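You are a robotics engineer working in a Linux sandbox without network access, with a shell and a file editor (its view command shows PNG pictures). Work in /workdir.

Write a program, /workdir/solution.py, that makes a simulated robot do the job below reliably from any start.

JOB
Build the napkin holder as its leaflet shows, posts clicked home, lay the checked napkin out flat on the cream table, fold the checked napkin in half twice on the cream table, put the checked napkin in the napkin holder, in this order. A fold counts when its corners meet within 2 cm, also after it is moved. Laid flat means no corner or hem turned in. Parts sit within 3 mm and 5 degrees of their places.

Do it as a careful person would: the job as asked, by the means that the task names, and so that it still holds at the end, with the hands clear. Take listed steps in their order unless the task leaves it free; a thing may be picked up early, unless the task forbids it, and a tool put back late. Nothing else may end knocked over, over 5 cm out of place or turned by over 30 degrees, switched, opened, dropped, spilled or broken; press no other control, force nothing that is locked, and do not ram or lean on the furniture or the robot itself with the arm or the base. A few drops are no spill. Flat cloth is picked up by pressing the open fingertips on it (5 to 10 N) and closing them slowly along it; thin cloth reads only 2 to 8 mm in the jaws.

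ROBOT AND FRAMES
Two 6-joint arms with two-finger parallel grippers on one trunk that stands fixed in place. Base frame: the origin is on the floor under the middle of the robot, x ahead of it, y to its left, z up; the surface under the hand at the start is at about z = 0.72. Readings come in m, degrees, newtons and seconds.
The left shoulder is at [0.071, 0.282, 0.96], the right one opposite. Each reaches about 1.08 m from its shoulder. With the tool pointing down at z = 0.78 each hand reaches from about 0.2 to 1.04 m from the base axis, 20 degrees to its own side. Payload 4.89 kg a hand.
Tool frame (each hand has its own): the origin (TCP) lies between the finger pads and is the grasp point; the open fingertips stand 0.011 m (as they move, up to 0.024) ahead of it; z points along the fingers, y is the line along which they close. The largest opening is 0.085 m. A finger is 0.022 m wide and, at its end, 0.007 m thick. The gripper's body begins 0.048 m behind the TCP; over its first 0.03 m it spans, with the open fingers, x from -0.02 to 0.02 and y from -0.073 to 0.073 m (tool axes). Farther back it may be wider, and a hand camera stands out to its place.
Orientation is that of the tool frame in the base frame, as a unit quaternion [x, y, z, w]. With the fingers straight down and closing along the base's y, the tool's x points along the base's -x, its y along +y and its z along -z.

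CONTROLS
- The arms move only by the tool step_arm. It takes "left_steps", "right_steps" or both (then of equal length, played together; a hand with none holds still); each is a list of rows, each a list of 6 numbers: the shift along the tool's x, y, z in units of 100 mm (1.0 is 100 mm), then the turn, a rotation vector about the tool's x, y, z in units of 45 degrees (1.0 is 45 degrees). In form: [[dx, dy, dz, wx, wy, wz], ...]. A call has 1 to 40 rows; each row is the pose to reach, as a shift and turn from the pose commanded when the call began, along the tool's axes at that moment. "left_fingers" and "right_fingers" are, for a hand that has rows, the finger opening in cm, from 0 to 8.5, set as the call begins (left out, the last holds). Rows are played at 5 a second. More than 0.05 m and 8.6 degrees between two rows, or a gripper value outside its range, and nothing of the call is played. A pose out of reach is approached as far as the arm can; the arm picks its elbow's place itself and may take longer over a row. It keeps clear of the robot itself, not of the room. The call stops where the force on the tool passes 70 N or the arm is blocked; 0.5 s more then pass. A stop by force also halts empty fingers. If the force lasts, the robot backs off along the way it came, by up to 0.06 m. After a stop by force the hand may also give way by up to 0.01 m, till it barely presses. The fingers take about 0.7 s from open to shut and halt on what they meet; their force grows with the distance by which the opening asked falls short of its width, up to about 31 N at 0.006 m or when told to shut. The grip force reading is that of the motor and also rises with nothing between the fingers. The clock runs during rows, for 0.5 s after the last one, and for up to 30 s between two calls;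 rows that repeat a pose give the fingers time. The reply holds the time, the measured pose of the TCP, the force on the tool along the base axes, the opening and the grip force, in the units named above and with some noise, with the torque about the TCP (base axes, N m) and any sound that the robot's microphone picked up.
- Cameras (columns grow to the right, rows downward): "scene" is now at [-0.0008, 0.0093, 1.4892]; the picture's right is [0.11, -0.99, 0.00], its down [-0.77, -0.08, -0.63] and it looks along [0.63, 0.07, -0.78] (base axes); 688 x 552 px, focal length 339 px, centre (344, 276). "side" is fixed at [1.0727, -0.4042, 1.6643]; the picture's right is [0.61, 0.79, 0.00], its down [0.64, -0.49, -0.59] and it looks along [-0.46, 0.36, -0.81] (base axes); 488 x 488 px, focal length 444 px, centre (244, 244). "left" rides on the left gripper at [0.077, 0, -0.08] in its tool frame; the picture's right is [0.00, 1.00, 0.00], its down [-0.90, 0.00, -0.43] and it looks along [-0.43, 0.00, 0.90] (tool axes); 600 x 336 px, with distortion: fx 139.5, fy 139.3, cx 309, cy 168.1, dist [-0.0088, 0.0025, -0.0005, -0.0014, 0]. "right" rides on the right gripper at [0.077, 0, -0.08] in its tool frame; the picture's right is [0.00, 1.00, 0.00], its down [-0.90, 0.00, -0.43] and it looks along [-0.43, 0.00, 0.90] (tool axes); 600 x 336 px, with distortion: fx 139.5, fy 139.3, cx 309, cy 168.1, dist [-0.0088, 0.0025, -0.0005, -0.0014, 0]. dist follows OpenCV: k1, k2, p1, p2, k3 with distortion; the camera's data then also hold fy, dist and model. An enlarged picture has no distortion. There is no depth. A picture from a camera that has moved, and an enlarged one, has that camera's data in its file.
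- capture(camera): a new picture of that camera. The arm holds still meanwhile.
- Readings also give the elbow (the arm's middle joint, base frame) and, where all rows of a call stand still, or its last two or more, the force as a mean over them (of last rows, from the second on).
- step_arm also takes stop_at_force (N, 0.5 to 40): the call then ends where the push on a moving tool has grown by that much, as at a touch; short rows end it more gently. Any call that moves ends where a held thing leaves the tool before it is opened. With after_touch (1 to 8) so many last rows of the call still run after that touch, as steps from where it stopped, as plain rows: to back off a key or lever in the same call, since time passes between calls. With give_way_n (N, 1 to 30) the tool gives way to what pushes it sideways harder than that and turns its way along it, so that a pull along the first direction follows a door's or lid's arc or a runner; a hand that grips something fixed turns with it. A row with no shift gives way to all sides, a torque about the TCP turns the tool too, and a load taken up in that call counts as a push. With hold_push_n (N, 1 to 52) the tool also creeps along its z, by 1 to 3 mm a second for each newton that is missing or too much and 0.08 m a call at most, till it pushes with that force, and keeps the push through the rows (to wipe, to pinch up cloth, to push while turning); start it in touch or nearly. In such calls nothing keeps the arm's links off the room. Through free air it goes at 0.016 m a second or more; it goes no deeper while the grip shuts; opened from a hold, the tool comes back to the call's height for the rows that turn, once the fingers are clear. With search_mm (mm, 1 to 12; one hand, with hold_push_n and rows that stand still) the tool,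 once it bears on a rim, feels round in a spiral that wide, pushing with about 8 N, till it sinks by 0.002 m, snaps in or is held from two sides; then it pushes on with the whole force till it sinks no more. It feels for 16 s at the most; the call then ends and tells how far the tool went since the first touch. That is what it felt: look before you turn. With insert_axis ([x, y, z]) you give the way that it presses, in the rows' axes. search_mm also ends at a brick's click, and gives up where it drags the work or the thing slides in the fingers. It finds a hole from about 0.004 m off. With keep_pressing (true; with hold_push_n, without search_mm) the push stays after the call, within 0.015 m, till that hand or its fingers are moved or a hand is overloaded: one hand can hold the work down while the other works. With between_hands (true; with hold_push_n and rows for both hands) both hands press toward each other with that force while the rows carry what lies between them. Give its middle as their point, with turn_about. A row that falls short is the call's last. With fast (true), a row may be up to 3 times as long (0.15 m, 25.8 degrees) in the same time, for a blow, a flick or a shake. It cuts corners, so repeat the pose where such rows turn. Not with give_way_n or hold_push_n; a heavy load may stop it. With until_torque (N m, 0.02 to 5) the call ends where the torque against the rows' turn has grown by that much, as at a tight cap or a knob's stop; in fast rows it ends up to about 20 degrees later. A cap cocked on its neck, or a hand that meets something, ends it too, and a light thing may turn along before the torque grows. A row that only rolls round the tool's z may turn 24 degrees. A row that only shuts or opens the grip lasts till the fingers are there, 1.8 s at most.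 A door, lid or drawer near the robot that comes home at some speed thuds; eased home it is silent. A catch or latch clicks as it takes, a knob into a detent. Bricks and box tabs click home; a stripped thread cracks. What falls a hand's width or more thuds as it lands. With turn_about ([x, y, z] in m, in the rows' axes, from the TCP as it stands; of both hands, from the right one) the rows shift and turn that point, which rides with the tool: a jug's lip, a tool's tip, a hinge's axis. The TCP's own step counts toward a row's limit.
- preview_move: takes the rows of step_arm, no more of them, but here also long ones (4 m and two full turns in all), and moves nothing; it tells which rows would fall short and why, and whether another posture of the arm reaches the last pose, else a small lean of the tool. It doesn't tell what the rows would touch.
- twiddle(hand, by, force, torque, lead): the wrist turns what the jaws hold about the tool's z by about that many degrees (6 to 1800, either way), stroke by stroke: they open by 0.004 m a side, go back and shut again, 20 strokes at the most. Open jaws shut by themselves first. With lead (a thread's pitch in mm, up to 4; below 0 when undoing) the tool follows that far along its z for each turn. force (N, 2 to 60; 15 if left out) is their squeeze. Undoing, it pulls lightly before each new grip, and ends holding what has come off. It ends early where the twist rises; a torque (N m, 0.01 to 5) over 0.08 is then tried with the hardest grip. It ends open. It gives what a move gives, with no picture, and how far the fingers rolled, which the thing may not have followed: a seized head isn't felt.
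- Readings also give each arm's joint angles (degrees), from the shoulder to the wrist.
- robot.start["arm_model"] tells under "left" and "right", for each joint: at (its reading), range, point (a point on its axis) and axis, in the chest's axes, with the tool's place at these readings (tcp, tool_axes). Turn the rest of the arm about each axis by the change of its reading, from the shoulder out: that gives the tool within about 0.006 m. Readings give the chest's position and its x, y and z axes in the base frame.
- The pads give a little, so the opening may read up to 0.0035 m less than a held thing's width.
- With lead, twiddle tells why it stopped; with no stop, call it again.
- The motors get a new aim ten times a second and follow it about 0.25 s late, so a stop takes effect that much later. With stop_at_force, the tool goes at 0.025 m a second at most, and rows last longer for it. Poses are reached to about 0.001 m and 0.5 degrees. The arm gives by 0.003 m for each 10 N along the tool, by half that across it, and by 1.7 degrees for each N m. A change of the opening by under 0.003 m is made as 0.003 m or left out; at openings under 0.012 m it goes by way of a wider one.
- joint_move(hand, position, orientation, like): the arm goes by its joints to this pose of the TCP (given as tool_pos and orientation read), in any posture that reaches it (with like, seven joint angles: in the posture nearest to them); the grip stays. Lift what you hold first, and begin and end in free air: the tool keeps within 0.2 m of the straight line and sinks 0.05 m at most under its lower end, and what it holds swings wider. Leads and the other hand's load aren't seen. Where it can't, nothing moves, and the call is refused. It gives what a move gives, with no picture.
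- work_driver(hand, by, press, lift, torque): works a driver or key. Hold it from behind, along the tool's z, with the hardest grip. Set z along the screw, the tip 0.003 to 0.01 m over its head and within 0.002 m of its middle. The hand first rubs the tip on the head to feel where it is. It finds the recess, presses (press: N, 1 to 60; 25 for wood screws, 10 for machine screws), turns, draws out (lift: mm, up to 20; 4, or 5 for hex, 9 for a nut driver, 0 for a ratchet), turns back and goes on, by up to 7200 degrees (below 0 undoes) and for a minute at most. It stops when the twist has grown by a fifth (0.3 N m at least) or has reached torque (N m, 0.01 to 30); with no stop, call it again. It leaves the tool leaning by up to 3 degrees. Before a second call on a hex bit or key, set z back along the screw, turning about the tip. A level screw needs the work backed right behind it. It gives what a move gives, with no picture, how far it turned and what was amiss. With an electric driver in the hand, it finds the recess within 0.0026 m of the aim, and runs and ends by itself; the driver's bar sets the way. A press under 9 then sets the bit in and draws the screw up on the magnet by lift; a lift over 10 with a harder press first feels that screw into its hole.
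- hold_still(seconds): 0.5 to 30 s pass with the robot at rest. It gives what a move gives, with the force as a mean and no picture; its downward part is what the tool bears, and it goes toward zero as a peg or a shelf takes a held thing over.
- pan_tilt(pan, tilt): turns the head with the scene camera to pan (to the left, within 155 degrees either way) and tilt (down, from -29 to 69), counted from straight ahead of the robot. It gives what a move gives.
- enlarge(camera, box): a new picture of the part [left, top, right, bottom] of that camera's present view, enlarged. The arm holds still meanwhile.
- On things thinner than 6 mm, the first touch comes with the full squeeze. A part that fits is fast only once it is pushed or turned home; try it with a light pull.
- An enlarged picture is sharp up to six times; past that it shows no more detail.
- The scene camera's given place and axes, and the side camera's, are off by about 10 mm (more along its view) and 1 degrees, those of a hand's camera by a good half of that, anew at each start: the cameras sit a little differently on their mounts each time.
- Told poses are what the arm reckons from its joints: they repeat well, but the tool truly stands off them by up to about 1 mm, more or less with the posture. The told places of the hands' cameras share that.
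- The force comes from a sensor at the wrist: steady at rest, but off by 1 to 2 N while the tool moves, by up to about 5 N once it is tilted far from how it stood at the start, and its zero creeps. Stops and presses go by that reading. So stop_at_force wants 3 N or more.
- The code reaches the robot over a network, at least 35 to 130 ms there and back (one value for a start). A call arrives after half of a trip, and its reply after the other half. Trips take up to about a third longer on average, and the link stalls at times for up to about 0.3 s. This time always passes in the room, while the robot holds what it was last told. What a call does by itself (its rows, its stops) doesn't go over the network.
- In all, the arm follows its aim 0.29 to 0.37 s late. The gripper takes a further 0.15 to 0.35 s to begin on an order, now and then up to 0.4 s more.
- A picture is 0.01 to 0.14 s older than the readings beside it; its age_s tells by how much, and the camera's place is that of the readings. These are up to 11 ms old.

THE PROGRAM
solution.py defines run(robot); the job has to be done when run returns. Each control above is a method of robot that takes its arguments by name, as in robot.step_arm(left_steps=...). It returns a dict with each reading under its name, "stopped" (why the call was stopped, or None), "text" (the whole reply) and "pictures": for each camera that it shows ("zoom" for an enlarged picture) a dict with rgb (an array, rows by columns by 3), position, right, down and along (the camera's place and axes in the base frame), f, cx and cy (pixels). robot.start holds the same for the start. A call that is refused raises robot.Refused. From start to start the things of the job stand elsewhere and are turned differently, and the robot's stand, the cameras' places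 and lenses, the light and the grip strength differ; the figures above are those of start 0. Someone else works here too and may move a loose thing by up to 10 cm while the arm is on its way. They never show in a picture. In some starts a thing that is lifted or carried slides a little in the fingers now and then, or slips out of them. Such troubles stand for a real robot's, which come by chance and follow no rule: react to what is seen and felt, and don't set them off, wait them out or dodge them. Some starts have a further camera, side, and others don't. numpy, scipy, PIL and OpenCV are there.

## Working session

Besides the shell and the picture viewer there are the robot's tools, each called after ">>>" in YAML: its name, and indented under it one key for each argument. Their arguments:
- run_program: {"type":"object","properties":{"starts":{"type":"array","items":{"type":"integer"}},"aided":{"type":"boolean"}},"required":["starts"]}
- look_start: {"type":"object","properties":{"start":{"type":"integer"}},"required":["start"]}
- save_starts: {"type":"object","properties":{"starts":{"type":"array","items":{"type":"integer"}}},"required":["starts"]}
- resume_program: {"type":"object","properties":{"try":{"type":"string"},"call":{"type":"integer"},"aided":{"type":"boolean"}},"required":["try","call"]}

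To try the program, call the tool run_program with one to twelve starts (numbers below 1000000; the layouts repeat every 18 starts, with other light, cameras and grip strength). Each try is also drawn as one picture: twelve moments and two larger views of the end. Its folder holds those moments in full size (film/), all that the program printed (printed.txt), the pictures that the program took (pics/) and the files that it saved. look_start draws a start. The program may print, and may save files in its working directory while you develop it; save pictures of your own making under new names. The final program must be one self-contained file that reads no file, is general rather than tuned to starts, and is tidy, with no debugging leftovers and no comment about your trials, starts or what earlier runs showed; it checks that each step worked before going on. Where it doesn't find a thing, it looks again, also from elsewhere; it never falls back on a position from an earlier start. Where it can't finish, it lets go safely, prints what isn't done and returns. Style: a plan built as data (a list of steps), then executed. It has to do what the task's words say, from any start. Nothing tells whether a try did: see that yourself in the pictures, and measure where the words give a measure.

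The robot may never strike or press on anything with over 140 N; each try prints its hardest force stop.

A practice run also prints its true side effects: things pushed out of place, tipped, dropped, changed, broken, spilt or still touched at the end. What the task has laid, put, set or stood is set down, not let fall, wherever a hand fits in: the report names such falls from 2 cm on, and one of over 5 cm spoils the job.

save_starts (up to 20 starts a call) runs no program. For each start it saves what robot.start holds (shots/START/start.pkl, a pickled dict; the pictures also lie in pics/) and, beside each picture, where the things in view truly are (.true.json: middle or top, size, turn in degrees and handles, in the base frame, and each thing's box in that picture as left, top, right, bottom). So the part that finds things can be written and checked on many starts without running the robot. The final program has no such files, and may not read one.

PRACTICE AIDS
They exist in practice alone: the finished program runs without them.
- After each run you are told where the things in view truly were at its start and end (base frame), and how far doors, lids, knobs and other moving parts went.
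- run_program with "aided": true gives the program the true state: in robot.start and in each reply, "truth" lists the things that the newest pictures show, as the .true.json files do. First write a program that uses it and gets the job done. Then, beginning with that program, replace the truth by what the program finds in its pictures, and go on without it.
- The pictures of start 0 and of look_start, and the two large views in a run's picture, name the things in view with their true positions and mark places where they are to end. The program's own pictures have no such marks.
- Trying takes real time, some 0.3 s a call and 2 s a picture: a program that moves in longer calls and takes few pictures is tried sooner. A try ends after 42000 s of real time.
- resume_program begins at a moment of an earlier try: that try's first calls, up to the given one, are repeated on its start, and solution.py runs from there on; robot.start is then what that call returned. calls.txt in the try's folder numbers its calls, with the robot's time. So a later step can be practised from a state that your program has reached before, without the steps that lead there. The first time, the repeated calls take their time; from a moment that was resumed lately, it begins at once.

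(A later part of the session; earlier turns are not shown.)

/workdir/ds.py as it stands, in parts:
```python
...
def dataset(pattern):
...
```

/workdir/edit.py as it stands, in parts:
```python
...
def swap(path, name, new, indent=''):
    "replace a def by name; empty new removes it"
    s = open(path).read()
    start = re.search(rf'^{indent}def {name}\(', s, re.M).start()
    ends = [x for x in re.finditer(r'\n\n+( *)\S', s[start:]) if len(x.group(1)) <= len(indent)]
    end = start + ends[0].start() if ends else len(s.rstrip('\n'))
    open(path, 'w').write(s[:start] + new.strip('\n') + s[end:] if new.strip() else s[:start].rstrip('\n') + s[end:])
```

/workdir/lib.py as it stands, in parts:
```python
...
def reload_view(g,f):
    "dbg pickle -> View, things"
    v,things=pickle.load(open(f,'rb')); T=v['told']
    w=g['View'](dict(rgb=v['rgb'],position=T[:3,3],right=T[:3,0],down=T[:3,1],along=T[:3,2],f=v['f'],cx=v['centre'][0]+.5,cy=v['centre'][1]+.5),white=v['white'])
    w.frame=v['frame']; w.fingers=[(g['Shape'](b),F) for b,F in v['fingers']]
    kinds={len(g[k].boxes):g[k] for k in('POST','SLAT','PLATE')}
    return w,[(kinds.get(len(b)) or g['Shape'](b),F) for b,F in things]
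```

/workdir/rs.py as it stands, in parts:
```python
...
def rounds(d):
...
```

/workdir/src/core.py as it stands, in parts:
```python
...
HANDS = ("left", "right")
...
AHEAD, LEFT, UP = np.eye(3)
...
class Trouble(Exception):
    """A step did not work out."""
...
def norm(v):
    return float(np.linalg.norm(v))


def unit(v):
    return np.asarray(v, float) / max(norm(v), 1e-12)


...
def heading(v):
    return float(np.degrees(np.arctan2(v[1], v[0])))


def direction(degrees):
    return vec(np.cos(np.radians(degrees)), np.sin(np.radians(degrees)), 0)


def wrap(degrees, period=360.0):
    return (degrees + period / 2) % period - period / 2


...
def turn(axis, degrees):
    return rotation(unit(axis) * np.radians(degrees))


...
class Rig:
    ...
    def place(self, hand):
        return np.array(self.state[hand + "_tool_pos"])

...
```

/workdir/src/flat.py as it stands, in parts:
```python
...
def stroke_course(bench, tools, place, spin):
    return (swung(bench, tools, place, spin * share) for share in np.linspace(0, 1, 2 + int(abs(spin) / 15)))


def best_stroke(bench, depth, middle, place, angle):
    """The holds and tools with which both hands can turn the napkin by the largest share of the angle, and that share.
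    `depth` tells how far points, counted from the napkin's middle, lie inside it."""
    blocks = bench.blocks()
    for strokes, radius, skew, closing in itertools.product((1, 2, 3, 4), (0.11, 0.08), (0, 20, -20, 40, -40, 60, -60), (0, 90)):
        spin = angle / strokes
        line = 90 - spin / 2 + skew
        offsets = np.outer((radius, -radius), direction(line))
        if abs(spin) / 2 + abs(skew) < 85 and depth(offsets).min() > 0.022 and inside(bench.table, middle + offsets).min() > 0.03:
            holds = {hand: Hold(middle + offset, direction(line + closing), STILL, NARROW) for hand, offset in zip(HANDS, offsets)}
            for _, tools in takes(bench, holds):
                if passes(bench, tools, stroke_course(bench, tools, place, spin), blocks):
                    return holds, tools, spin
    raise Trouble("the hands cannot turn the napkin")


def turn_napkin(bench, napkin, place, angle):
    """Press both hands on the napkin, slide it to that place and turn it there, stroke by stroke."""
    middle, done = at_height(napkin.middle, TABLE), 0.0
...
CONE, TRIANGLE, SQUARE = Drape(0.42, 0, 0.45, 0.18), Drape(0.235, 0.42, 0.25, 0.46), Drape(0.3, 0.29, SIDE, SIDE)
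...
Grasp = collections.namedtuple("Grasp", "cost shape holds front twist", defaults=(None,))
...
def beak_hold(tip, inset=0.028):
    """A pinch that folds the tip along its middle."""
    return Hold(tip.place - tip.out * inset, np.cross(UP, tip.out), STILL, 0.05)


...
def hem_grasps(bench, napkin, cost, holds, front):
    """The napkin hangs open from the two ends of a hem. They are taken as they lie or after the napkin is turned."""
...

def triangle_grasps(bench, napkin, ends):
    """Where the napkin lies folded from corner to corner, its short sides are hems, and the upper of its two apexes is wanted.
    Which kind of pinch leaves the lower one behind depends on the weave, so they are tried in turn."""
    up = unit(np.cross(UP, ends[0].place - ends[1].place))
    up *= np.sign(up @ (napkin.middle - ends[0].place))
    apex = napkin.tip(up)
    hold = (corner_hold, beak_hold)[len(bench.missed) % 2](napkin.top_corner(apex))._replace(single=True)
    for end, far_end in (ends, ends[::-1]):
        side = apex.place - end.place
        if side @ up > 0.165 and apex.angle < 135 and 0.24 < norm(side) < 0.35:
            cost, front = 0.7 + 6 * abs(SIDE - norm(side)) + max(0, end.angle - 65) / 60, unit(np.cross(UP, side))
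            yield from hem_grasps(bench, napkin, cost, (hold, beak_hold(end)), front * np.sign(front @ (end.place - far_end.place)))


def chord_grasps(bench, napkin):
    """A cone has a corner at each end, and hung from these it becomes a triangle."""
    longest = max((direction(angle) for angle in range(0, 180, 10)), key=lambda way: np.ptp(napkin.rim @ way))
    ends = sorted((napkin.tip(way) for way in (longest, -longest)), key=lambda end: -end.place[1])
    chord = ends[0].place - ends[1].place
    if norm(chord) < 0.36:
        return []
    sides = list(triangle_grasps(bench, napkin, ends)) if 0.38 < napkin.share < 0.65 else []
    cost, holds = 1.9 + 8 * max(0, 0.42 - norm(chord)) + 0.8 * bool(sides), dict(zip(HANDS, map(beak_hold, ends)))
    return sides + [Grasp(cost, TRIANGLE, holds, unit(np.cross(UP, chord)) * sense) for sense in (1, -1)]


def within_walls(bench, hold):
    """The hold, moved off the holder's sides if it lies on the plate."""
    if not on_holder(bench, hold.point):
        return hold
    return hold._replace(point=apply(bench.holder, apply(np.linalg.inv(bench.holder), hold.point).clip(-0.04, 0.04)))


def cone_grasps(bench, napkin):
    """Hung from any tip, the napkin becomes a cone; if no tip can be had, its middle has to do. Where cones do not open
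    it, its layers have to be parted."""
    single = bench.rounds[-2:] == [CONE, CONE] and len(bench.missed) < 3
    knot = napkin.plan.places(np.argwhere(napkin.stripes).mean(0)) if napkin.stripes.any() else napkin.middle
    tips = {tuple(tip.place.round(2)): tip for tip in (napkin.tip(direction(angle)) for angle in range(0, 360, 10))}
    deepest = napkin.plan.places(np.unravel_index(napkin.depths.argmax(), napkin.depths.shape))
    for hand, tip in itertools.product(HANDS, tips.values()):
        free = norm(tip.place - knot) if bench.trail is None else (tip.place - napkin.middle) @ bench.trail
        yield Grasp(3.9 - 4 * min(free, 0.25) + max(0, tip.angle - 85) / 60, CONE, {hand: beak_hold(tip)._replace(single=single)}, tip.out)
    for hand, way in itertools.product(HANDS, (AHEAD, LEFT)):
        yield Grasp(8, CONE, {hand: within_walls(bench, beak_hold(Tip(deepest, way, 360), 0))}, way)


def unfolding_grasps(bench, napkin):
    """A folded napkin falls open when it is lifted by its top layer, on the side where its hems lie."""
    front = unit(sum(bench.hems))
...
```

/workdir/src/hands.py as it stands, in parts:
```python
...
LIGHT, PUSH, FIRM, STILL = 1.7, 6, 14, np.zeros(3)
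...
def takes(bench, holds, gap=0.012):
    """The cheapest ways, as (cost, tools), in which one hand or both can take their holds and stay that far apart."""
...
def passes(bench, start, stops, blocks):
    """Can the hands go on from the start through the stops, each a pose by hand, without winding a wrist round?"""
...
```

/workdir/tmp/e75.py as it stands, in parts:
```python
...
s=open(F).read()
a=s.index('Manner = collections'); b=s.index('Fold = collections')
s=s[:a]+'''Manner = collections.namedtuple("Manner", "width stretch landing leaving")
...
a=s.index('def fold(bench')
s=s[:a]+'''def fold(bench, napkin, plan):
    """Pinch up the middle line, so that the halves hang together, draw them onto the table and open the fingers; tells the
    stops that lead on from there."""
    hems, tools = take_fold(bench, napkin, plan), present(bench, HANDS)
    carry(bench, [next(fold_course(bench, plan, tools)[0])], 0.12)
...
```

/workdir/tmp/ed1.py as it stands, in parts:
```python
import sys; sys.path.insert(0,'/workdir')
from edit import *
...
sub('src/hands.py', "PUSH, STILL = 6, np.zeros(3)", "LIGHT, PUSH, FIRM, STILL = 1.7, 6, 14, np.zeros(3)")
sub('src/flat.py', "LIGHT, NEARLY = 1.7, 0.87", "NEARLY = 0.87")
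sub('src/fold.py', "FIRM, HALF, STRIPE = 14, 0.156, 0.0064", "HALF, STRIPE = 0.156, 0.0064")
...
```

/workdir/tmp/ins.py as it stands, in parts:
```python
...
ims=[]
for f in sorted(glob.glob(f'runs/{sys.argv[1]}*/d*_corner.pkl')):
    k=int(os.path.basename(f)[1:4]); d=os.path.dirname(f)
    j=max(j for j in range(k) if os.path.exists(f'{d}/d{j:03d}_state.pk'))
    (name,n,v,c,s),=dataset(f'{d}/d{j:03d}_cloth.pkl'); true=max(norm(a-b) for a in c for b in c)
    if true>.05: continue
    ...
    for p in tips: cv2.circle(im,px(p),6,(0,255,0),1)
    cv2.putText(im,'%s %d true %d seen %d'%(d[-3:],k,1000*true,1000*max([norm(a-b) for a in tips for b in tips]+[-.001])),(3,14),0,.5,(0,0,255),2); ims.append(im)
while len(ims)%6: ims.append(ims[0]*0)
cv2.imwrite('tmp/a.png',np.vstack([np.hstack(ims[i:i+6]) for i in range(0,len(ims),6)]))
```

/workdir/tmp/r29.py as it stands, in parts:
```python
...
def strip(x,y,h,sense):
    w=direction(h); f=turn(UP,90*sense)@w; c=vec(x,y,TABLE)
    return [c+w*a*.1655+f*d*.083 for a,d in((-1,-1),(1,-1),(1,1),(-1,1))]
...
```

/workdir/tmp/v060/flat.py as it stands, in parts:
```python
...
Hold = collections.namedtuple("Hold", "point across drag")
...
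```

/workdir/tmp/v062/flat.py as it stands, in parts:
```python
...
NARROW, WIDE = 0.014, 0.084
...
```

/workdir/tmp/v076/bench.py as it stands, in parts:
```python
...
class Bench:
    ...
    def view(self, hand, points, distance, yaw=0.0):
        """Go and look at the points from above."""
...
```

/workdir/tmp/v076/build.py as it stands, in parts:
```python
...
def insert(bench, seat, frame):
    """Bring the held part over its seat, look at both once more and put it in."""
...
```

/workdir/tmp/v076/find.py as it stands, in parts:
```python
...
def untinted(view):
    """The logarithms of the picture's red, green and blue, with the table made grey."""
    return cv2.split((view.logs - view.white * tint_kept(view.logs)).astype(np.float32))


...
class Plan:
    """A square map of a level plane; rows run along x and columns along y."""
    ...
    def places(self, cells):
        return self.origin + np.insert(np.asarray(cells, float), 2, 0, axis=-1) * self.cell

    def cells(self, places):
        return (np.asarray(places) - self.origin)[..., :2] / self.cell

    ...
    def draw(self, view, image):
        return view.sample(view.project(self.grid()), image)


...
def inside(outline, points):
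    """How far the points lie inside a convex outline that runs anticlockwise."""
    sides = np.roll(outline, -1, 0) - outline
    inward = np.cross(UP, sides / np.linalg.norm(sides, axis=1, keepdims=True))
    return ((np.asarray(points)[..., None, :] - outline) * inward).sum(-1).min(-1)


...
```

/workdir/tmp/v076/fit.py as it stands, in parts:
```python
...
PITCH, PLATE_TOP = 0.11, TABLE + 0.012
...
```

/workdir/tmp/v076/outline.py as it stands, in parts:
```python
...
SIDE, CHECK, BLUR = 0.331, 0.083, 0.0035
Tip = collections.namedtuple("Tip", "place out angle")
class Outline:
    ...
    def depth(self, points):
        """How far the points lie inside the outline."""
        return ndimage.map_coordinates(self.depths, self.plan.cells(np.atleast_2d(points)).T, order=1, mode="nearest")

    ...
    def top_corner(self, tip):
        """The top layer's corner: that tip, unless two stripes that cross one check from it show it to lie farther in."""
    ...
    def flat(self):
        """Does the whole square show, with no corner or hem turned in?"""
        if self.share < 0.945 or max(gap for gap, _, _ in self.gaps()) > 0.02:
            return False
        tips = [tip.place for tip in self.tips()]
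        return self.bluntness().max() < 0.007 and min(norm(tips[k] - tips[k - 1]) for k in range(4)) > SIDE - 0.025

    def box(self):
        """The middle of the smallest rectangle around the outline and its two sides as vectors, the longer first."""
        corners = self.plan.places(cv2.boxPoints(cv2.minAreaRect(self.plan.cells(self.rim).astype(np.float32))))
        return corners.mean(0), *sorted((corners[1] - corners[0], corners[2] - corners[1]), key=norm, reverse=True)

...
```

```bash
cd /workdir; cat > tmp/ed2.py <<'EOF'
import sys; sys.path.insert(0,'/workdir')
from edit import *
swap('src/flat.py', 'best_stroke', '''
def best_stroke(bench, depth, middle, place, angle):
    """The holds and tools with which both hands can turn the napkin by the largest share of the angle, and that share.
    `depth` tells how far points, counted from the napkin's middle, lie inside it."""
    blocks = bench.blocks()
    for strokes, radius, skew in itertools.product((1, 2, 3, 4), (0.11, 0.08), (0, 20, -20, 40, -40, 60, -60)):
        spin = angle / strokes
        line = 90 - spin / 2 + skew
        offsets = np.outer((radius, -radius), direction(line))
        if abs(spin) / 2 + abs(skew) < 85 and depth(offsets).min() > 0.022 and inside(bench.table, middle + offsets).min() > 0.03:
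            pairs = [{hand: Hold(middle + offset, direction(line + closing), STILL, NARROW) for hand, offset in zip(HANDS, offsets)}
                     for closing in (0, 90)]
            options = [(cost, holds, tools) for holds in pairs for cost, tools in takes(bench, holds)]
            for _, holds, tools in sorted(options, key=lambda option: option[0]):
                if passes(bench, tools, stroke_course(bench, tools, place, spin), blocks):
                    return holds, tools, spin
    raise Trouble("the hands cannot turn the napkin")
''')
swap('src/flat.py', 'triangle_grasps', '''
def triangle_grasps(bench, napkin, ends, lenience):
    """Where the napkin lies folded from corner to corner, its short sides are hems, and the upper of its two apexes is wanted.
    Which kind of pinch leaves the lower one behind depends on the weave, so they are tried in turn."""
    up = unit(np.cross(UP, ends[0].place - ends[1].place))
    up *= np.sign(up @ (napkin.middle - ends[0].place))
    apex = napkin.tip(up)
    hold = (corner_hold, beak_hold)[len(bench.missed) % 2](napkin.top_corner(apex))._replace(single=True)
    for end, far_end in (ends, ends[::-1]):
        side = apex.place - end.place
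        if side @ up > 0.165 * lenience and apex.angle < 135 / lenience and 0.24 * lenience < norm(side) < 0.35:
            cost, front = 0.7 + 6 * abs(SIDE - norm(side)) + max(0, end.angle - 65) / 60, unit(np.cross(UP, side))
            yield from hem_grasps(bench, napkin, cost, (hold, beak_hold(end)), front * np.sign(front @ (end.place - far_end.place)))
''')
swap('src/flat.py', 'chord_grasps', '''
def chord_grasps(bench, napkin):
    """A cone has a corner at each end, and hung from these it becomes a triangle, if at times a crumpled one."""
    longest = max((direction(angle) for angle in range(0, 180, 10)), key=lambda way: np.ptp(napkin.rim @ way))
    ends = sorted((napkin.tip(way) for way in (longest, -longest)), key=lambda end: -end.place[1])
    chord, lenience = ends[0].place - ends[1].place, 0.84 if bench.rounds[-1:] == [TRIANGLE] else 1
    sides = list(triangle_grasps(bench, napkin, ends, lenience)) if 0.38 * lenience < napkin.share < 0.65 and norm(chord) > 0.34 else []
    cost, holds = 1.9 + 8 * max(0, 0.42 - norm(chord)) + 0.8 * bool(sides), dict(zip(HANDS, map(beak_hold, ends)))
    return sides + [Grasp(cost, TRIANGLE, holds, unit(np.cross(UP, chord)) * sense) for sense in (1, -1) if norm(chord) > 0.36]
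''')
swap('src/flat.py', 'cone_grasps', '''
def cone_grasps(bench, napkin):
    """Hung from any tip, the napkin becomes a cone; if no tip can be had, its middle has to do. Where cones do not open
    it, its layers are parted there."""
    parting = len(list(itertools.takewhile(lambda shape: shape is CONE, bench.rounds[::-1]))) % 4 == 3 and len(bench.missed) < 3
    knot = napkin.plan.places(np.argwhere(napkin.stripes).mean(0)) if napkin.stripes.any() else napkin.middle
    tips = {tuple(tip.place.round(2)): tip for tip in (napkin.tip(direction(angle)) for angle in range(0, 360, 10))}
    deepest = napkin.plan.places(np.unravel_index(napkin.depths.argmax(), napkin.depths.shape))
    for hand, tip in itertools.product(HANDS, tips.values()):
        free = norm(tip.place - knot) if bench.trail is None else (tip.place - napkin.middle) @ bench.trail
        yield Grasp(3.9 - 4 * min(free, 0.25) + max(0, tip.angle - 85) / 60, CONE, {hand: beak_hold(tip)}, tip.out)
    for hand, angle in itertools.product(HANDS, (0, 90)):
        way = direction(angle + 30 * len(bench.missed))
        hold = within_walls(bench, beak_hold(Tip(deepest, way, 360), 0))._replace(single=parting)
        yield Grasp(2.4 if parting else 8, CONE, {hand: hold}, way)
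''')
EOF
python3 tmp/ed2.py; grep -n "def track_holder" -A28 src/*.py | grep -v cloth.py | cut -d- -f3- ; grep -n "def check_holder" -A22 src/build.py;  grep -n "def pull_holder" -A32 src/build.py
```

```text
src/build.py:67:def track_holder(bench, views, span=0.006, held=()):
    """Fit the holder anew in views that show enough of it; tells whether it is about where it was thought to be."""
    whole, others = holder_shape(frozenset(bench.fitted)), [(part.shape, part.frame) for part in bench.loose] + list(held)

    def fit(guess):
        values, share = fit_edges(views, whole, lambda v: (shifted(slid(guess, v), UP * v[3]), None),
                                  (0.005, 0.005, 1.5, 0.0005), np.geomspace(span, 0.001, 5), others)
        return slid(guess, values), share

    holder, share = best_around(fit, bench.holder, span)
    note('holder', (holder - bench.holder)[:2, 3] * 1000, round(heading(holder[:3, 0]), 1), round(share, 2))
    dbg(views[-1], 'holder', (whole, holder), *held)
    if share > 0.5:
        bench.holder = holder
    return share > 0.5


def holder_box(bench):
    return apply(bench.holder, SLAB.corners + SIGNS * (0.02, 0.02, 0.025) + UP * 0.025)


def check_holder(bench, hand=None):
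    """Look at the holder from above, and search for it if it has been moved."""
    for _ in range(2):
        view = bench.view(hand or bench.nearer_hand(bench.holder[:3, 3]), holder_box(bench), 0.36)
        if track_holder(bench, [view], 0.02):
            return view
        locate_plate(bench)
    raise Trouble("the holder does not show clearly")
88:def check_holder(bench, hand=None):
89-    """Look at the holder from above, and search for it if it has been moved."""
90-    for _ in range(2):
91-        view = bench.view(hand or bench.nearer_hand(bench.holder[:3, 3]), holder_box(bench), 0.36)
92-        if track_holder(bench, [view], 0.02):
93-            return view
94-        locate_plate(bench)
95-    raise Trouble("the holder does not show clearly")
96-
97-
98-@functools.cache
99-def holder_shape(seats):
100-    boxes = list(PLATE.boxes)
101-    for seat in seats:
102-        frame, shape = SEATS[seat], POST if seat[0] == "post" else SLAT
103-        boxes += list(np.c_[apply(frame, shape.boxes[:, :3]), shape.boxes[:, 3:] @ np.abs(frame[:3, :3]).T])
104-    return Shape(boxes)
105-
106-
107-def take_stock(bench):
108-    """Find the holder and all loose parts anew, from as many places as it takes."""
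109-    bench.loose = []
110-    check_holder(bench, "right")
347:def pull_holder(bench, seat, shift):
348-    """Slide the holder by the middle of one of its slats."""
349-    check_holder(bench)
350-    frame = bench.holder @ SEATS[seat]
351-    blocks = bench.fixtures()
352-    cost, hand, grip, tool, _ = best_leg(*[{key: hold for key, hold in holds(bench, SLAT, place, blocks).items() if key[1].centred}
353-                                           for place in (frame, shifted(frame, shift))])
354-    if cost == np.inf:
355-        raise Trouble("no hand reaches the holder's side")
356-    bench.take_over(hand)
357-    bench.travel(hand, shifted(tool, UP * 0.06), fingers=grip.width + PLAY)
358-    close_on(bench, hand, grip, tool)
359-    start = bench.rig.place(hand)
360-    bench.rig.nudge(hand, shift, speed=0.06)
361-    bench.holder = shifted(bench.holder, at_height(bench.rig.place(hand) - start, 0))
362-    let_go(bench, hand, grip)
363-    check_holder(bench)
364-    press_home(bench, seat)
365-
366-
367-def free_space(bench, shape, frame, blocks):
368-    """How far a part in that frame stays from the blocks and from the table's edge."""
369-    points = apply(frame, shape.hull)
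370-    return room_around(np.insert(points, 3, 0, axis=1), blocks[1:]), inside(bench.table, points).min()
371-
372-
373-def shoves(bench, part):
374-    """The pushes, shortest first, that leave the part where a hand can take it, as (hand, tool pose, shift)."""
375-    shape, blocks = part.shape, bench.blocks(skip=part)
376-    room, edge = free_space(bench, shape, part.frame, blocks)
377-    for distance, angle in itertools.product((0.03, 0.06, 0.09, 0.12, 0.15), (0, 180, 8, -8, 172, -172) if shape is SLAT else range(0, 360, 20)):
378-        way = direction(heading(part.frame[:3, 0]) + angle)
379-        track = np.array([free_space(bench, shape, shifted(part.frame, way * s), blocks) for s in np.arange(0.015, distance + 0.01, 0.015)])
```

```bash
cd /workdir; cat tmp/fs.py; python3 tmp/fs.py 076 | cut -c1-220
```

```text
"corner places through fold 2 and stow, relative to the held line; layers ordered"
import sys,re,glob,numpy as np,pickle
for run in sys.argv[1:]:
  for d in sorted(glob.glob(f'runs/{run}*')):
    on=False; P={}; seen=set()
    for l in open(d+'/log.txt'):
        if l.startswith('#'):
            for h,v in re.findall(r'\| ([lr]) (\[[^\]]*\])',l): P[h]=np.array(eval(v))
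            n=l.split()[0]; continue
        l=l[6:].strip()
        if l.startswith('STEP'):
            on=re.search('half again|put the',l); seen=set()
            if on: print(d[5:],on[0])
        if not on: continue
        m=re.match(r'(\w+) o \S+ (\[\[.*?\]\])',l)
        if m and m[1] not in seen and m[1]!='tent': seen.add(m[1]); tag=m[1]; c=np.array(eval(m[2]))
        elif l.startswith('cloth'):
            k=int(l.split()[1]); t=pickle.load(open(f'{d}/d{k:03d}_state.pk','rb'))['truth']; tag=f'c{k}'; c=(np.array(t['own_corners'])-(0,0,.72))*1000
        else: continue
        if np.ptp(c[:,:2],axis=0).max()>200: o=c.mean(0)*(1,1,0)
        elif tag[0]=='c': o=c.mean(0)*(1,1,0)
        else: o=(P['l']+P['r'])*500*(1,1,0)
        print(f'   {tag:5s}{n:5s}',' '.join('(%4d %4d %3d)'%tuple(np.round(x-o)) for x in c))
076_start132 half again
   shut #507  (-151   -2   1) (-150   -5   1) ( 150    3   4) ( 152    3   1)
   hang #511  (   4  -83  33) (  -1  -87  38) (  27  -82  40) (   9  -76  38)
   down #514  (-165  -80   1) (-163  -83   1) (-145  -79   1) (-159  -67   2)
   loose#516  (-165  -80   1) (-163  -83   1) (-145  -79   1) (-159  -67   2)
076_start132 put the
   shut #520  (-164  -80   1) (-160  -83   2) (-146  -80   1) (-160  -68   1)
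   hang #523  (   7  -82  67) (   0  -85  73) (  22  -90  81) (   5  -72  67)
   in   #527  (-140  -89  13) (-137  -92  14) (-117  -99  13) (-140  -79  13)
   c82  #534  (  -6    1  13) (  -4   -2  14) (  16   -9  13) (  -6   11  13)
076_start133 half again
   shut #509  (-142  -10   1) (-152   -4   2) ( 144    6   7) ( 150    7   7)
   hang #513  (  -4  -91  47) ( -24  -83  43) (   9  -84  38) (  13  -74  22)
   down #516  (-147  -94   3) (-155  -88   6) (-153  -88   1) (-171  -78   1)
   loose#518  (-148  -94   3) (-156  -88   5) (-154  -88   1) (-172  -79   1)
076_start133 put the
   shut #522  (-147  -95   3) (-155  -89   5) (-153  -89   1) (-171  -80   1)
   hang #525  (   7  -95  75) ( -22  -86  68) (  15  -87  64) (  17  -77  47)
   in   #529  (-139  -97  13) (-146  -91  17) (-143  -90  13) (-164  -79  13)
   c88  #536  (   9   -8  13) (   2   -2  17) (   5    0  13) ( -16   10  13)
076_start134 half again
   shut #501  ( 152    3   2) ( 150    4   3) (-149   -3   4) (-153   -3   3)
   hang #505  (   9   78  27) (   7   92  47) (  -2   95  55) (   0   77  30)
   down #508  (-171   80   1) (-151   92   1) (-152   94   1) (-166   82   7)
   loose#510  (-171   80   1) (-151   92   1) (-152   94   1) (-167   82   6)
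076_start134 put the
   shut #514  (-171   80   1) (-151   92   1) (-152   94   1) (-167   82   6)
   hang #517  (  -1   81  56) (  -1   92  79) ( -10   97  83) (  -6   78  63)
   in   #521  (-159   79  13) (-139   90  13) (-141   89  13) (-154   79  16)
   c86  #528  ( -11   -6  13) (   9    6  13) (   7    5  13) (  -6   -5  16)
076_start135 half again
   shut #875  (-152   -7  12) ( 140   10  11) ( 162    4   3) (-150   -8   7)
   hang #879  ( -21  -91  42) (  10  -74  45) (  69   81   1) ( -79   41   2)
   down #882  (   5  -98   4) (   8  -74   1) (  18  114   1) ( -31   58   1)
   loose#884  (   5  -98   4) (   8  -74   1) (  18  114   1) ( -31   58   1)
076_start135 put the
   shut #888  (   4  -98   4) (   8  -74   1) (  18  114   1) ( -30   58   1)
   hang #891  ( -29 -100  68) (  -4  -89  72) (  51  132   1) ( -17   58   1)
   in   #895  (  11  -88  23) (  12  -80  13) ( -46  138  55) (  24   30  42)
   c96  #902  (  10  -91  22) (  12  -82  13) ( -40  142  58) (  18   30  48)
076_start136 half again
   shut #506  (-155   -3   1) ( 161    0   1) ( 146    4   1) (-153   -1   1)
   hang #510  (  -5   27  10) (   2   20   6) (  21   66  38) ( -15   66  34)
   down #513  (-189   10   1) (-188  -20   1) (-128   60  13) (-158   64   1)
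   loose#515  (-191   10   1) (-188  -19   1) (-146   59   1) (-162   64   1)
076_start136 put the
   shut #522  (-191   10   1) (-188  -19   1) (-146   59   1) (-161   65   1)
   hang #525  ( -15   -1  23) ( -14    0  24) (   1   66  70) (   0   64  67)
   in   #529  (-169    7  41) (-170    6  38) (-134   73  15) (-144   71  15)
   c87  #536  ( -15  -32  41) ( -16  -33  38) (  20   34  15) (  10   32  15)
076_start136 half again
   shut #746  (-152   -7   1) ( 152    4   1) ( 148    5   1) (-150   -3   2)
   hang #750  ( -14   85  33) (   3   82  34) (  10   85  42) ( -17   92  43)
   down #753  (-164   82   4) (-160   77   1) (-147   82   2) (-161   83   5)
   loose#755  (-164   82   4) (-160   77   1) (-147   82   1) (-162   83   4)
076_start136 put the
   shut #759  (-165   83   4) (-161   78   1) (-147   83   1) (-162   85   4)
   hang #762  ( -23   93  64) ( -11   90  64) (  -7   90  72) ( -20   99  74)
   in   #766  (-154   89  17) (-152   85  14) (-138   91  14) (-147   91  17)
   c104 #773  (  -6    0  17) (  -4   -4  14) (  10    2  14) (   0    2  17)
076_start137 half again
   shut #504  (-157  -13   1) ( 145    6   5) ( 164   18   4) (-153  -12   2)
   hang #508  ( -15  -88  36) (   6  -77  38) (  19   -9   1) (   6   -4   1)
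   down #511  (-165  -83   1) (-160  -84   1) (-192    2 -23) (-199    6 -12)
   loose#513  (-165  -83   1) (-160  -84   1) (-192    2 -23) (-199    6 -11)
076_start137 put the
   shut #517  (-165  -83   1) (-160  -84   1) (-191    2 -24) (-198    6 -12)
   hang #520  ( -22  -84  60) (   0  -72  63) (  45   82  56) (  33   78  50)
   in   #524  (-154  -83  19) (-147  -84  13) (-169   34  46) (-169   37  50)
   c82  #531  (   7  -59  18) (  15  -60  13) ( -11   58  44) ( -12   61  48)
076_start138 half again
   shut #648  (-156   -5   1) (-139    0  20) ( 150    2   2) ( 146    2   1)
   hang #652  (  10  -85  36) ( -18  -88  56) (  24  -81  37) (  10  -77  39)
   down #655  (-160  -88   1) (-146  -81  22) (-149  -83   1) (-151  -77   2)
   loose#657  (-161  -89   1) (-147  -82  22) (-149  -84   1) (-152  -78   2)
076_start138 put the
   shut #661  (-161  -83   1) (-146  -77  22) (-149  -82   1) (-151  -76   1)
   hang #664  (   8  -83  67) ( -21  -75  74) (  14  -85  67) (   6  -78  70)
   in   #668  (-156  -74  14) (-144  -66  35) (-151  -78  13) (-153  -71  13)
   c101 #675  (  -5   -2  14) (   7    5  35) (   0   -5  13) (  -2    1  13)
076_start140 half again
   shut #532  ( 148    1   7) (-149    4  13) (-155   -1   1) ( 155   -4   1)
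   hang #536  (   5   61  35) ( -10   70  38) ( -44  -15   1) (  50  -16   1)
   down #539  (-166   65   1) (-159   76  10) (-229  -37   2) (-144  -22   0)
   loose#541  (-166   64   1) (-160   76  10) (-229  -37   2) (-144  -22   0)
076_start140 put the
   shut #545  (-166   64   1) (-160   76   9) (-229  -37   2) (-144  -22   0)
   hang #548  (  22   67  61) (  -3   63  61) (  87  -37  33) (  94  -45  36)
   in   #552  (-148   75  13) (-145   75  26) (-170  -43  13) (-120  -57  13)
   c79  #559  (  -2   62  13) (   2   62  26) ( -24  -56  13) (  26  -70  13)
076_start140 half again
   shut #731  ( 150   -2  18) (-151    4   2) (-148    0   1) ( 148   -4  16)
   hang #735  (  14   64  28) (   7   63  28) ( -34   -6   1) (  57  -64   3)
   down #738  (-169   69   1) (-168   74   1) (-217  -24   4) (-145  -79   1)
   loose#740  (-169   69   1) (-168   74   1) (-217  -23   4) (-145  -79   1)
076_start140 put the
   shut #744  (-169   69   1) (-168   74   1) (-217  -23   4) (-145  -79   1)
   hang #747  (   9   71  59) (   4   68  58) (   4  -48   1) (  87  -74  13)
   in   #751  (-153   77  13) (-152   77  14) (-217  -59  46) (-159  -63  16)
   c92  #758  (  17   69  13) (  17   68  14) ( -44  -66  38) (   9  -72  15)
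   c93  #760  (  17   69  13) (  17   68  14) ( -44  -66  38) (   9  -72  15)
076_start141 half again
   shut #519  (-152   -2   6) ( 151    3   6) ( 150    0   7) (-150   -1   6)
   hang #523  (  -8   76  35) (  11   76  35) (  16   70  37) (  -8   73  37)
   down #526  (-161   78   3) (-160   73   1) (-150   72   1) (-159   73   4)
   loose#528  (-161   78   3) (-160   73   1) (-150   72   1) (-159   74   4)
076_start141 put the
   shut #532  (-162   78   3) (-161   73   1) (-150   72   1) (-160   73   4)
   hang #535  (   0   69  60) (  17   70  62) (  16   71  65) (   0   63  64)
   in   #539  (-145   78  17) (-144   78  13) (-134   79  13) (-143   73  17)
   c86  #546  (  -4    1  17) (  -2    1  13) (   8    2  13) (  -2   -4  18)
076_start141 half again
   shut #816  ( 150    1   2) (-154   -3   1) (-146    3  12) ( 150   -1   3)
   hang #820  (  11  -81  35) (  -3  -87  35) ( -14  -82  44) (  18  -83  38)
   down #823  (-151  -86   1) (-155  -90   8) (-149  -82  19) (-146  -88   1)
   loose#825  (-151  -86   1) (-155  -90   8) (-149  -82  19) (-146  -88   1)
076_start141 put the
   shut #829  (-149  -88   1) (-155  -92   4) (-149  -84  16) (-145  -89   1)
   hang #832  (  14  -89  72) (   3  -89  67) (  -8  -84  71) (  14  -80  68)
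   in   #836  (-138  -94  13) (-144  -92  17) (-138  -85  29) (-139  -88  13)
   c103 #843  (   2   -4  13) (  -4   -2  17) (   2    5  29) (   0    1  13)
076_start142 half again
   shut #468  ( 151    1   4) ( 151    3   1) (-150   -4   6) (-153    1  14)
   hang #472  (  25  -72  35) (  19  -66  36) ( -10  -70  37) ( -13  -68  36)
   down #475  (-160  -77   1) (-162  -73   1) (-162  -78   9) (-164  -74  14)
   loose#477  (-159  -77   1) (-162  -73   1) (-162  -78   9) (-163  -74  14)
076_start142 put the
   shut #481  (-160  -77   1) (-162  -73   1) (-162  -76   9) (-164  -70  16)
   hang #484  (  24  -73  66) (  20  -68  69) ( -12  -70  67) ( -14  -69  67)
   in   #488  (-145  -77  13) (-145  -73  15) (-149  -72  21) (-152  -66  23)
   c78  #495  (   3   -5  13) (   3   -1  15) (  -1    0  21) (  -4    6  23)
076_start142 half again
   shut #768  ( 147   -2  11) ( 150   -6   1) (-148   16  18) (-149   -8  30)
   hang #772  (  20  -74  41) (  13  -75  36) ( -16  -61  45) ( -18  -83  36)
   down #775  (-157  -79   1) (-162  -77   7) (-153  -55  21) (-164  -79  30)
   loose#777  (-157  -79   1) (-162  -77   7) (-154  -55  21) (-165  -79  30)
076_start142 put the
   shut #781  (-157  -79   1) (-162  -77   7) (-150  -52  21) (-161  -76  30)
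   hang #784  (  11  -85  70) (   6  -82  68) ( -23  -60  83) ( -28  -83  71)
   in   #788  (-142  -81  13) (-145  -79  18) (-144  -76  26) (-149  -69  22)
   c95  #795  (   3   -5  13) (   0   -3  18) (   1    0  26) (  -4    7  23)
076_start143 half again
   shut #690  (-152    2   3) (-148    0  11) ( 150   -1  12) ( 150   -1   1)
   hang #694  ( -13   69  34) ( -17   70  38) (  24   78  40) (  10   69  36)
   down #697  (-162   75   8) (-158   73  13) (-148   86   1) (-161   74   6)
   loose#699  (-162   76   8) (-158   74  13) (-148   87   1) (-161   75   6)
076_start143 put the
   shut #703  (-162   76   7) (-158   75  13) (-148   87   1) (-161   76   6)
   hang #706  (  70   -2  39) (  -2   72  70) (  19   75  69) (  66    4  43)
   in   #710  (-178    5  22) (-155   63  23) (-143   80  13) (-180   -7  24)
   c92  #717  ( -14  -30  22) (   8   28  20) (  22   45  13) ( -16  -42  24)
```

```bash
cd /workdir; cat > tmp/ins2.py <<'EOF'
import sys; sys.path.insert(0,'/workdir')
from st import *
import re,os
def fine(view, middle):
    plan, (red, _, blue) = Plan(middle, 0.06, 0.0005, PLATE_TOP + 0.002), untinted(view)
    red, blue = (np.nan_to_num(plan.draw(view, colour)) for colour in (red, blue))
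    level = np.median(blue[blue - red > 0.42])
    mask = (blue - red > 0.42) | (blue - red > 0.05) & (blue > level - 0.36)
    labels, count = ndimage.label(ndimage.binary_opening(mask,iterations=2))
    return plan, labels == 1 + np.bincount(labels.ravel())[1:].argmax()
ims=[]
for f in sorted(glob.glob(f'runs/{sys.argv[1]}*/d*_corner.pkl')):
    k=int(os.path.basename(f)[1:4]); d=os.path.dirname(f)
    j=max(j for j in range(k) if os.path.exists(f'{d}/d{j:03d}_state.pk'))
    if k-j>1: continue
    (name,n,v,c,s),=dataset(f'{d}/d{j:03d}_cloth.pkl'); true=max(norm(a-b) for a in c for b in c)
    if true>.05: continue
    H=s['holder']; a,b=[direction(heading(h)-wrap(heading(h)-heading(n.box()[1]),90)) for h in s['more']['hems']]
    out=unit(a+b); tip=n.tip(out).place; view,_=reload_view(G,f)
    plan,mask=fine(view,tip)
    P=plan.places(np.argwhere(mask)); P=P[(P-tip)@out>-0.03]
    blunt=(P@a).max()+(P@b).max()-(P@(a+b)).max()
    sup=lambda ang:P[(P@direction(heading(out)+ang)).argmax()]
    sp=[1000*norm(sup(x)-sup(-x)) for x in (20,25,30,35)]
    im=np.nan_to_num(plan.draw(view,view.rgb.astype(np.float32))).astype(np.uint8)[...,::-1].copy()
    im[mask&~ndimage.binary_erosion(mask)]=(0,255,255); im=cv2.resize(im,None,fx=1.5,fy=1.5)
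    px=lambda p:tuple((plan.cells(p)[::-1]*1.5).astype(int).tolist())
    for p in c: q=view.place+(p-view.place)*(view.place[2]-plan.origin[2])/(view.place[2]-p[2]); cv2.circle(im,px(q),2,(0,0,255),-1)
    for x in (30,-30): cv2.circle(im,px(sup(x)),6,(0,255,0),1)
    cv2.putText(im,'%s %d true %d'%(d[-3:],k,1000*true),(3,14),0,.5,(0,0,255),2); ims.append(im)
    print(d[-3:],k,'true %.0f'%(1000*true),'blunt %.1f'%(1000*blunt),np.round(sp),'box',[round(1000*norm(x)) for x in n.box()[1:]])
while len(ims)%5: ims.append(ims[0]*0)
cv2.imwrite('tmp/a.png',np.vstack([np.hstack(ims[i:i+5]) for i in range(0,len(ims),5)]))
EOF
python3 tmp/ins2.py 076
```

```text
132 83 true 30 blunt 11.7 [ 5. 26. 26. 26.] box [174, 172]
133 89 true 31 blunt 21.0 [33. 33. 33. 33.] box [185, 175]
134 87 true 23 blunt 14.0 [22. 22. 22. 28.] box [175, 170]
136 105 true 16 blunt 4.6 [1. 1. 9. 9.] box [172, 170]
138 102 true 25 blunt 3.6 [7. 7. 7. 7.] box [172, 169]
141 87 true 12 blunt 3.3 [1. 1. 1. 1.] box [173, 169]
141 104 true 18 blunt 5.3 [1. 7. 7. 7.] box [172, 171]
142 79 true 16 blunt 8.9 [14. 14. 14. 14.] box [170, 169]
142 96 true 17 blunt 10.4 [14. 14. 14. 16.] box [169, 168]
```

View /workdir/tmp/a.png

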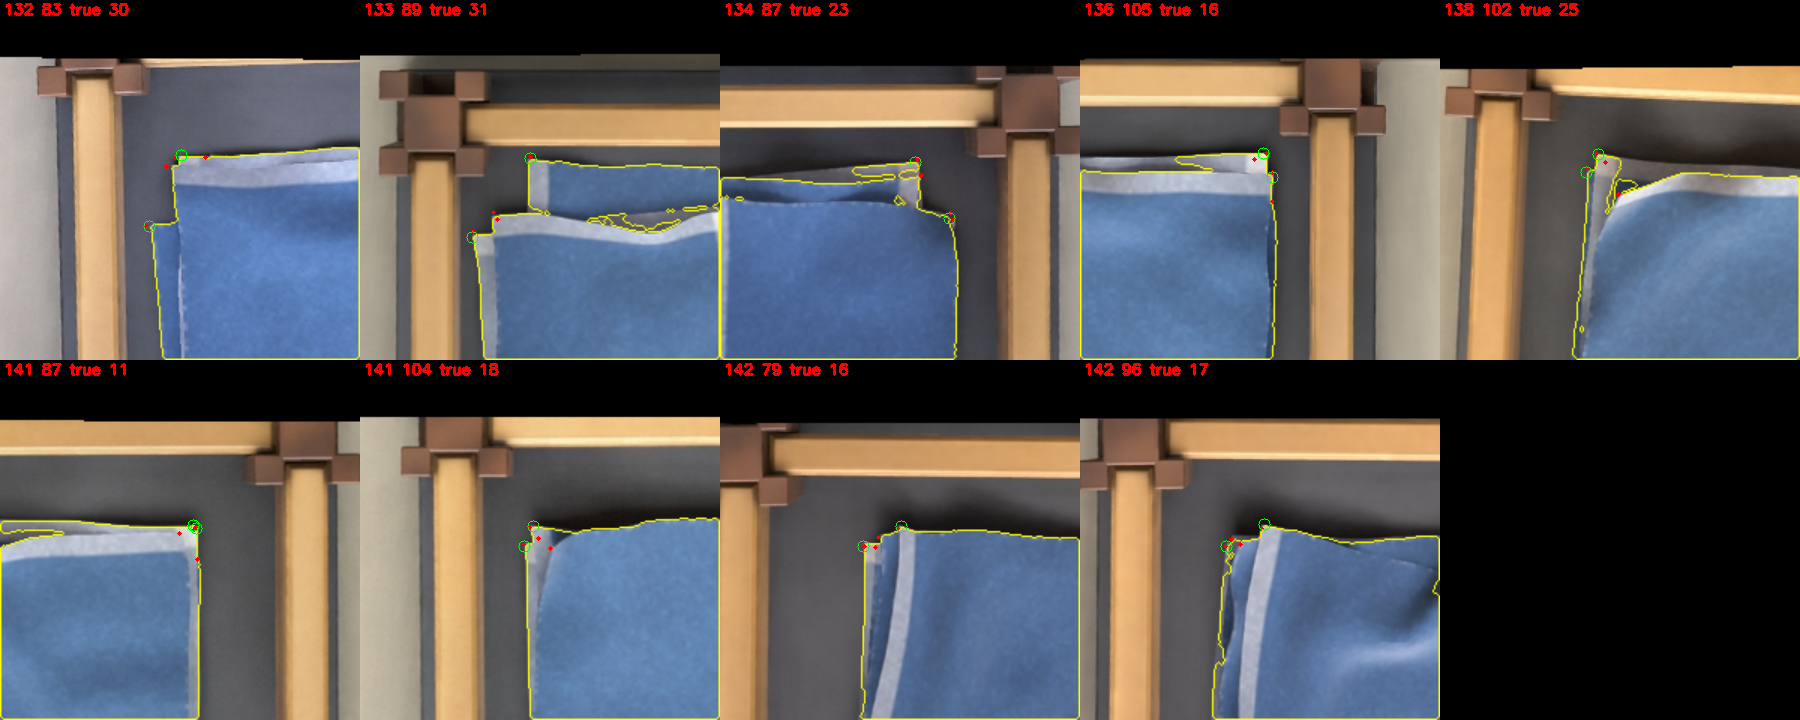

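```bash
cd /workdir; cat > tmp/hv.py <<'EOF'
import sys; sys.path.insert(0,'/workdir')
from st import *
import re,os
for run in sys.argv[1:]:
  for d in sorted(glob.glob(f'runs/{run}*')):
    step=''
    for l in open(d+'/log.txt'):
        l=l[6:].strip()
        if l.startswith('STEP'): step=l
        m=re.match(r'cloth (\d+) ',l)
        if m and re.search(r'in half \d|bring|put the',step):
            for name,n,v,c,s in dataset(f'{d}/d{int(m[1]):03d}_cloth.pkl'):
                D=sorted(round(1000*norm(c[i]-c[j])) for i in range(4) for j in range(i))
                mid,L,S=n.box()
                if 'put' in step: print('      -> final',D[-1]); continue
                hem=s['more']['hems'][0]; hem=unit(S)*np.sign(S@hem); sp=[]
                for sd in (1,-1):
                    out=heading(hem)+45*sd; a,b=[n.rim[(n.rim@direction(out+x)).argmax()] for x in (28,-28)]; sp.append(round(1000*norm(a-b)))
                print(d[-3:],m[1],'true',D[:2],'box',round(1000*norm(L)),round(1000*norm(S)),'fill %.3f share %.3f'%(n.share*SIDE**2/norm(L)/norm(S),n.share),sp,'z',((c[:,2]-.72)*1000).round().astype(int).tolist())
EOF
python3 tmp/hv.py 076 065
```

```text
132 78 true [4, 4] box 336 170 fill 0.984 share 0.513 [6, 8] z [1, 1, 5, 1]
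      -> final 30
133 84 true [2, 11] box 338 168 fill 0.990 share 0.513 [4, 6] z [1, 4, 7, 7]
      -> final 31
134 82 true [3, 4] box 337 168 fill 0.993 share 0.515 [6, 8] z [2, 3, 5, 4]
      -> final 23
135 92 true [5, 19] box 337 169 fill 0.973 share 0.505 [6, 12] z [13, 11, 3, 8]
      -> final 241
136 81 true [4, 10] box 338 170 fill 0.985 share 0.516 [10, 19] z [1, 1, 1, 1]
      -> final 79
136 99 true [6, 6] box 338 170 fill 0.981 share 0.515 [8, 24] z [1, 1, 1, 1]
136 100 true [4, 6] box 340 168 fill 0.988 share 0.514 [9, 17] z [1, 1, 1, 1]
      -> final 16
137 76 true [9, 12] box 342 167 fill 0.974 share 0.509 [14, 14] z [1, 7, 4, 2]
      -> final 129
138 95 true [5, 26] box 338 169 fill 0.984 share 0.513 [10, 24] z [1, 20, 2, 1]
      -> final 25
140 75 true [5, 12] box 341 169 fill 0.970 share 0.510 [4, 8] z [5, 12, 1, 1]
      -> final 135
140 88 true [4, 6] box 340 170 fill 0.979 share 0.516 [8, 12] z [19, 2, 1, 17]
      -> final 150
141 80 true [2, 2] box 339 170 fill 0.989 share 0.520 [8, 4] z [6, 7, 8, 6]
      -> final 12
141 99 true [2, 15] box 336 168 fill 0.991 share 0.511 [6, 6] z [2, 1, 13, 3]
      -> final 18
142 75 true [4, 11] box 338 170 fill 0.975 share 0.510 [4, 8] z [4, 1, 6, 15]
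      -> final 16
142 92 true [9, 28] box 337 169 fill 0.978 share 0.510 [4, 4] z [10, 1, 17, 25]
      -> final 17
143 86 true [9, 10] box 339 169 fill 0.987 share 0.518 [10, 4] z [3, 11, 11, 1]
      -> final 96
120 78 true [3, 14] box 341 167 fill 0.952 share 0.494 [2, 6] z [1, 14, 4, 1]
      -> final 27
      -> final 24
122 81 true [3, 10] box 344 166 fill 0.954 share 0.496 [10, 15] z [1, 1, 7, 1]
      -> final 47
      -> final 41
124 99 true [1, 5] box 340 160 fill 0.969 share 0.480 [14, 6] z [2, 1, 2, 3]
      -> final 28
      -> final 25
126 81 true [9, 12] box 338 168 fill 0.993 share 0.514 [8, 10] z [8, 12, 1, 1]
      -> final 31
      -> final 127
127 83 true [3, 9] box 340 168 fill 0.946 share 0.494 [9, 13] z [1, 1, 1, 1]
      -> final 12
      -> final 26
128 79 true [9, 11] box 342 170 fill 0.947 share 0.501 [14, 4] z [9, 1, 10, 15]
      -> final 24
      -> final 41
129 92 true [14, 25] box 340 164 fill 0.973 share 0.494 [14, 6] z [1, 1, 1, 1]
      -> final 25
      -> final 31
130 81 true [8, 18] box 344 169 fill 0.952 share 0.507 [21, 11] z [1, 1, 2, 5]
      -> final 31
      -> final 36
130 94 true [3, 6] box 340 171 fill 0.957 share 0.509 [4, 8] z [1, 7, 7, 7]
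      -> final 21
      -> final 24
131 79 true [6, 10] box 343 157 fill 0.975 share 0.479 [13, 23] z [3, 4, 1, 7]
      -> final 18
      -> final 23
```

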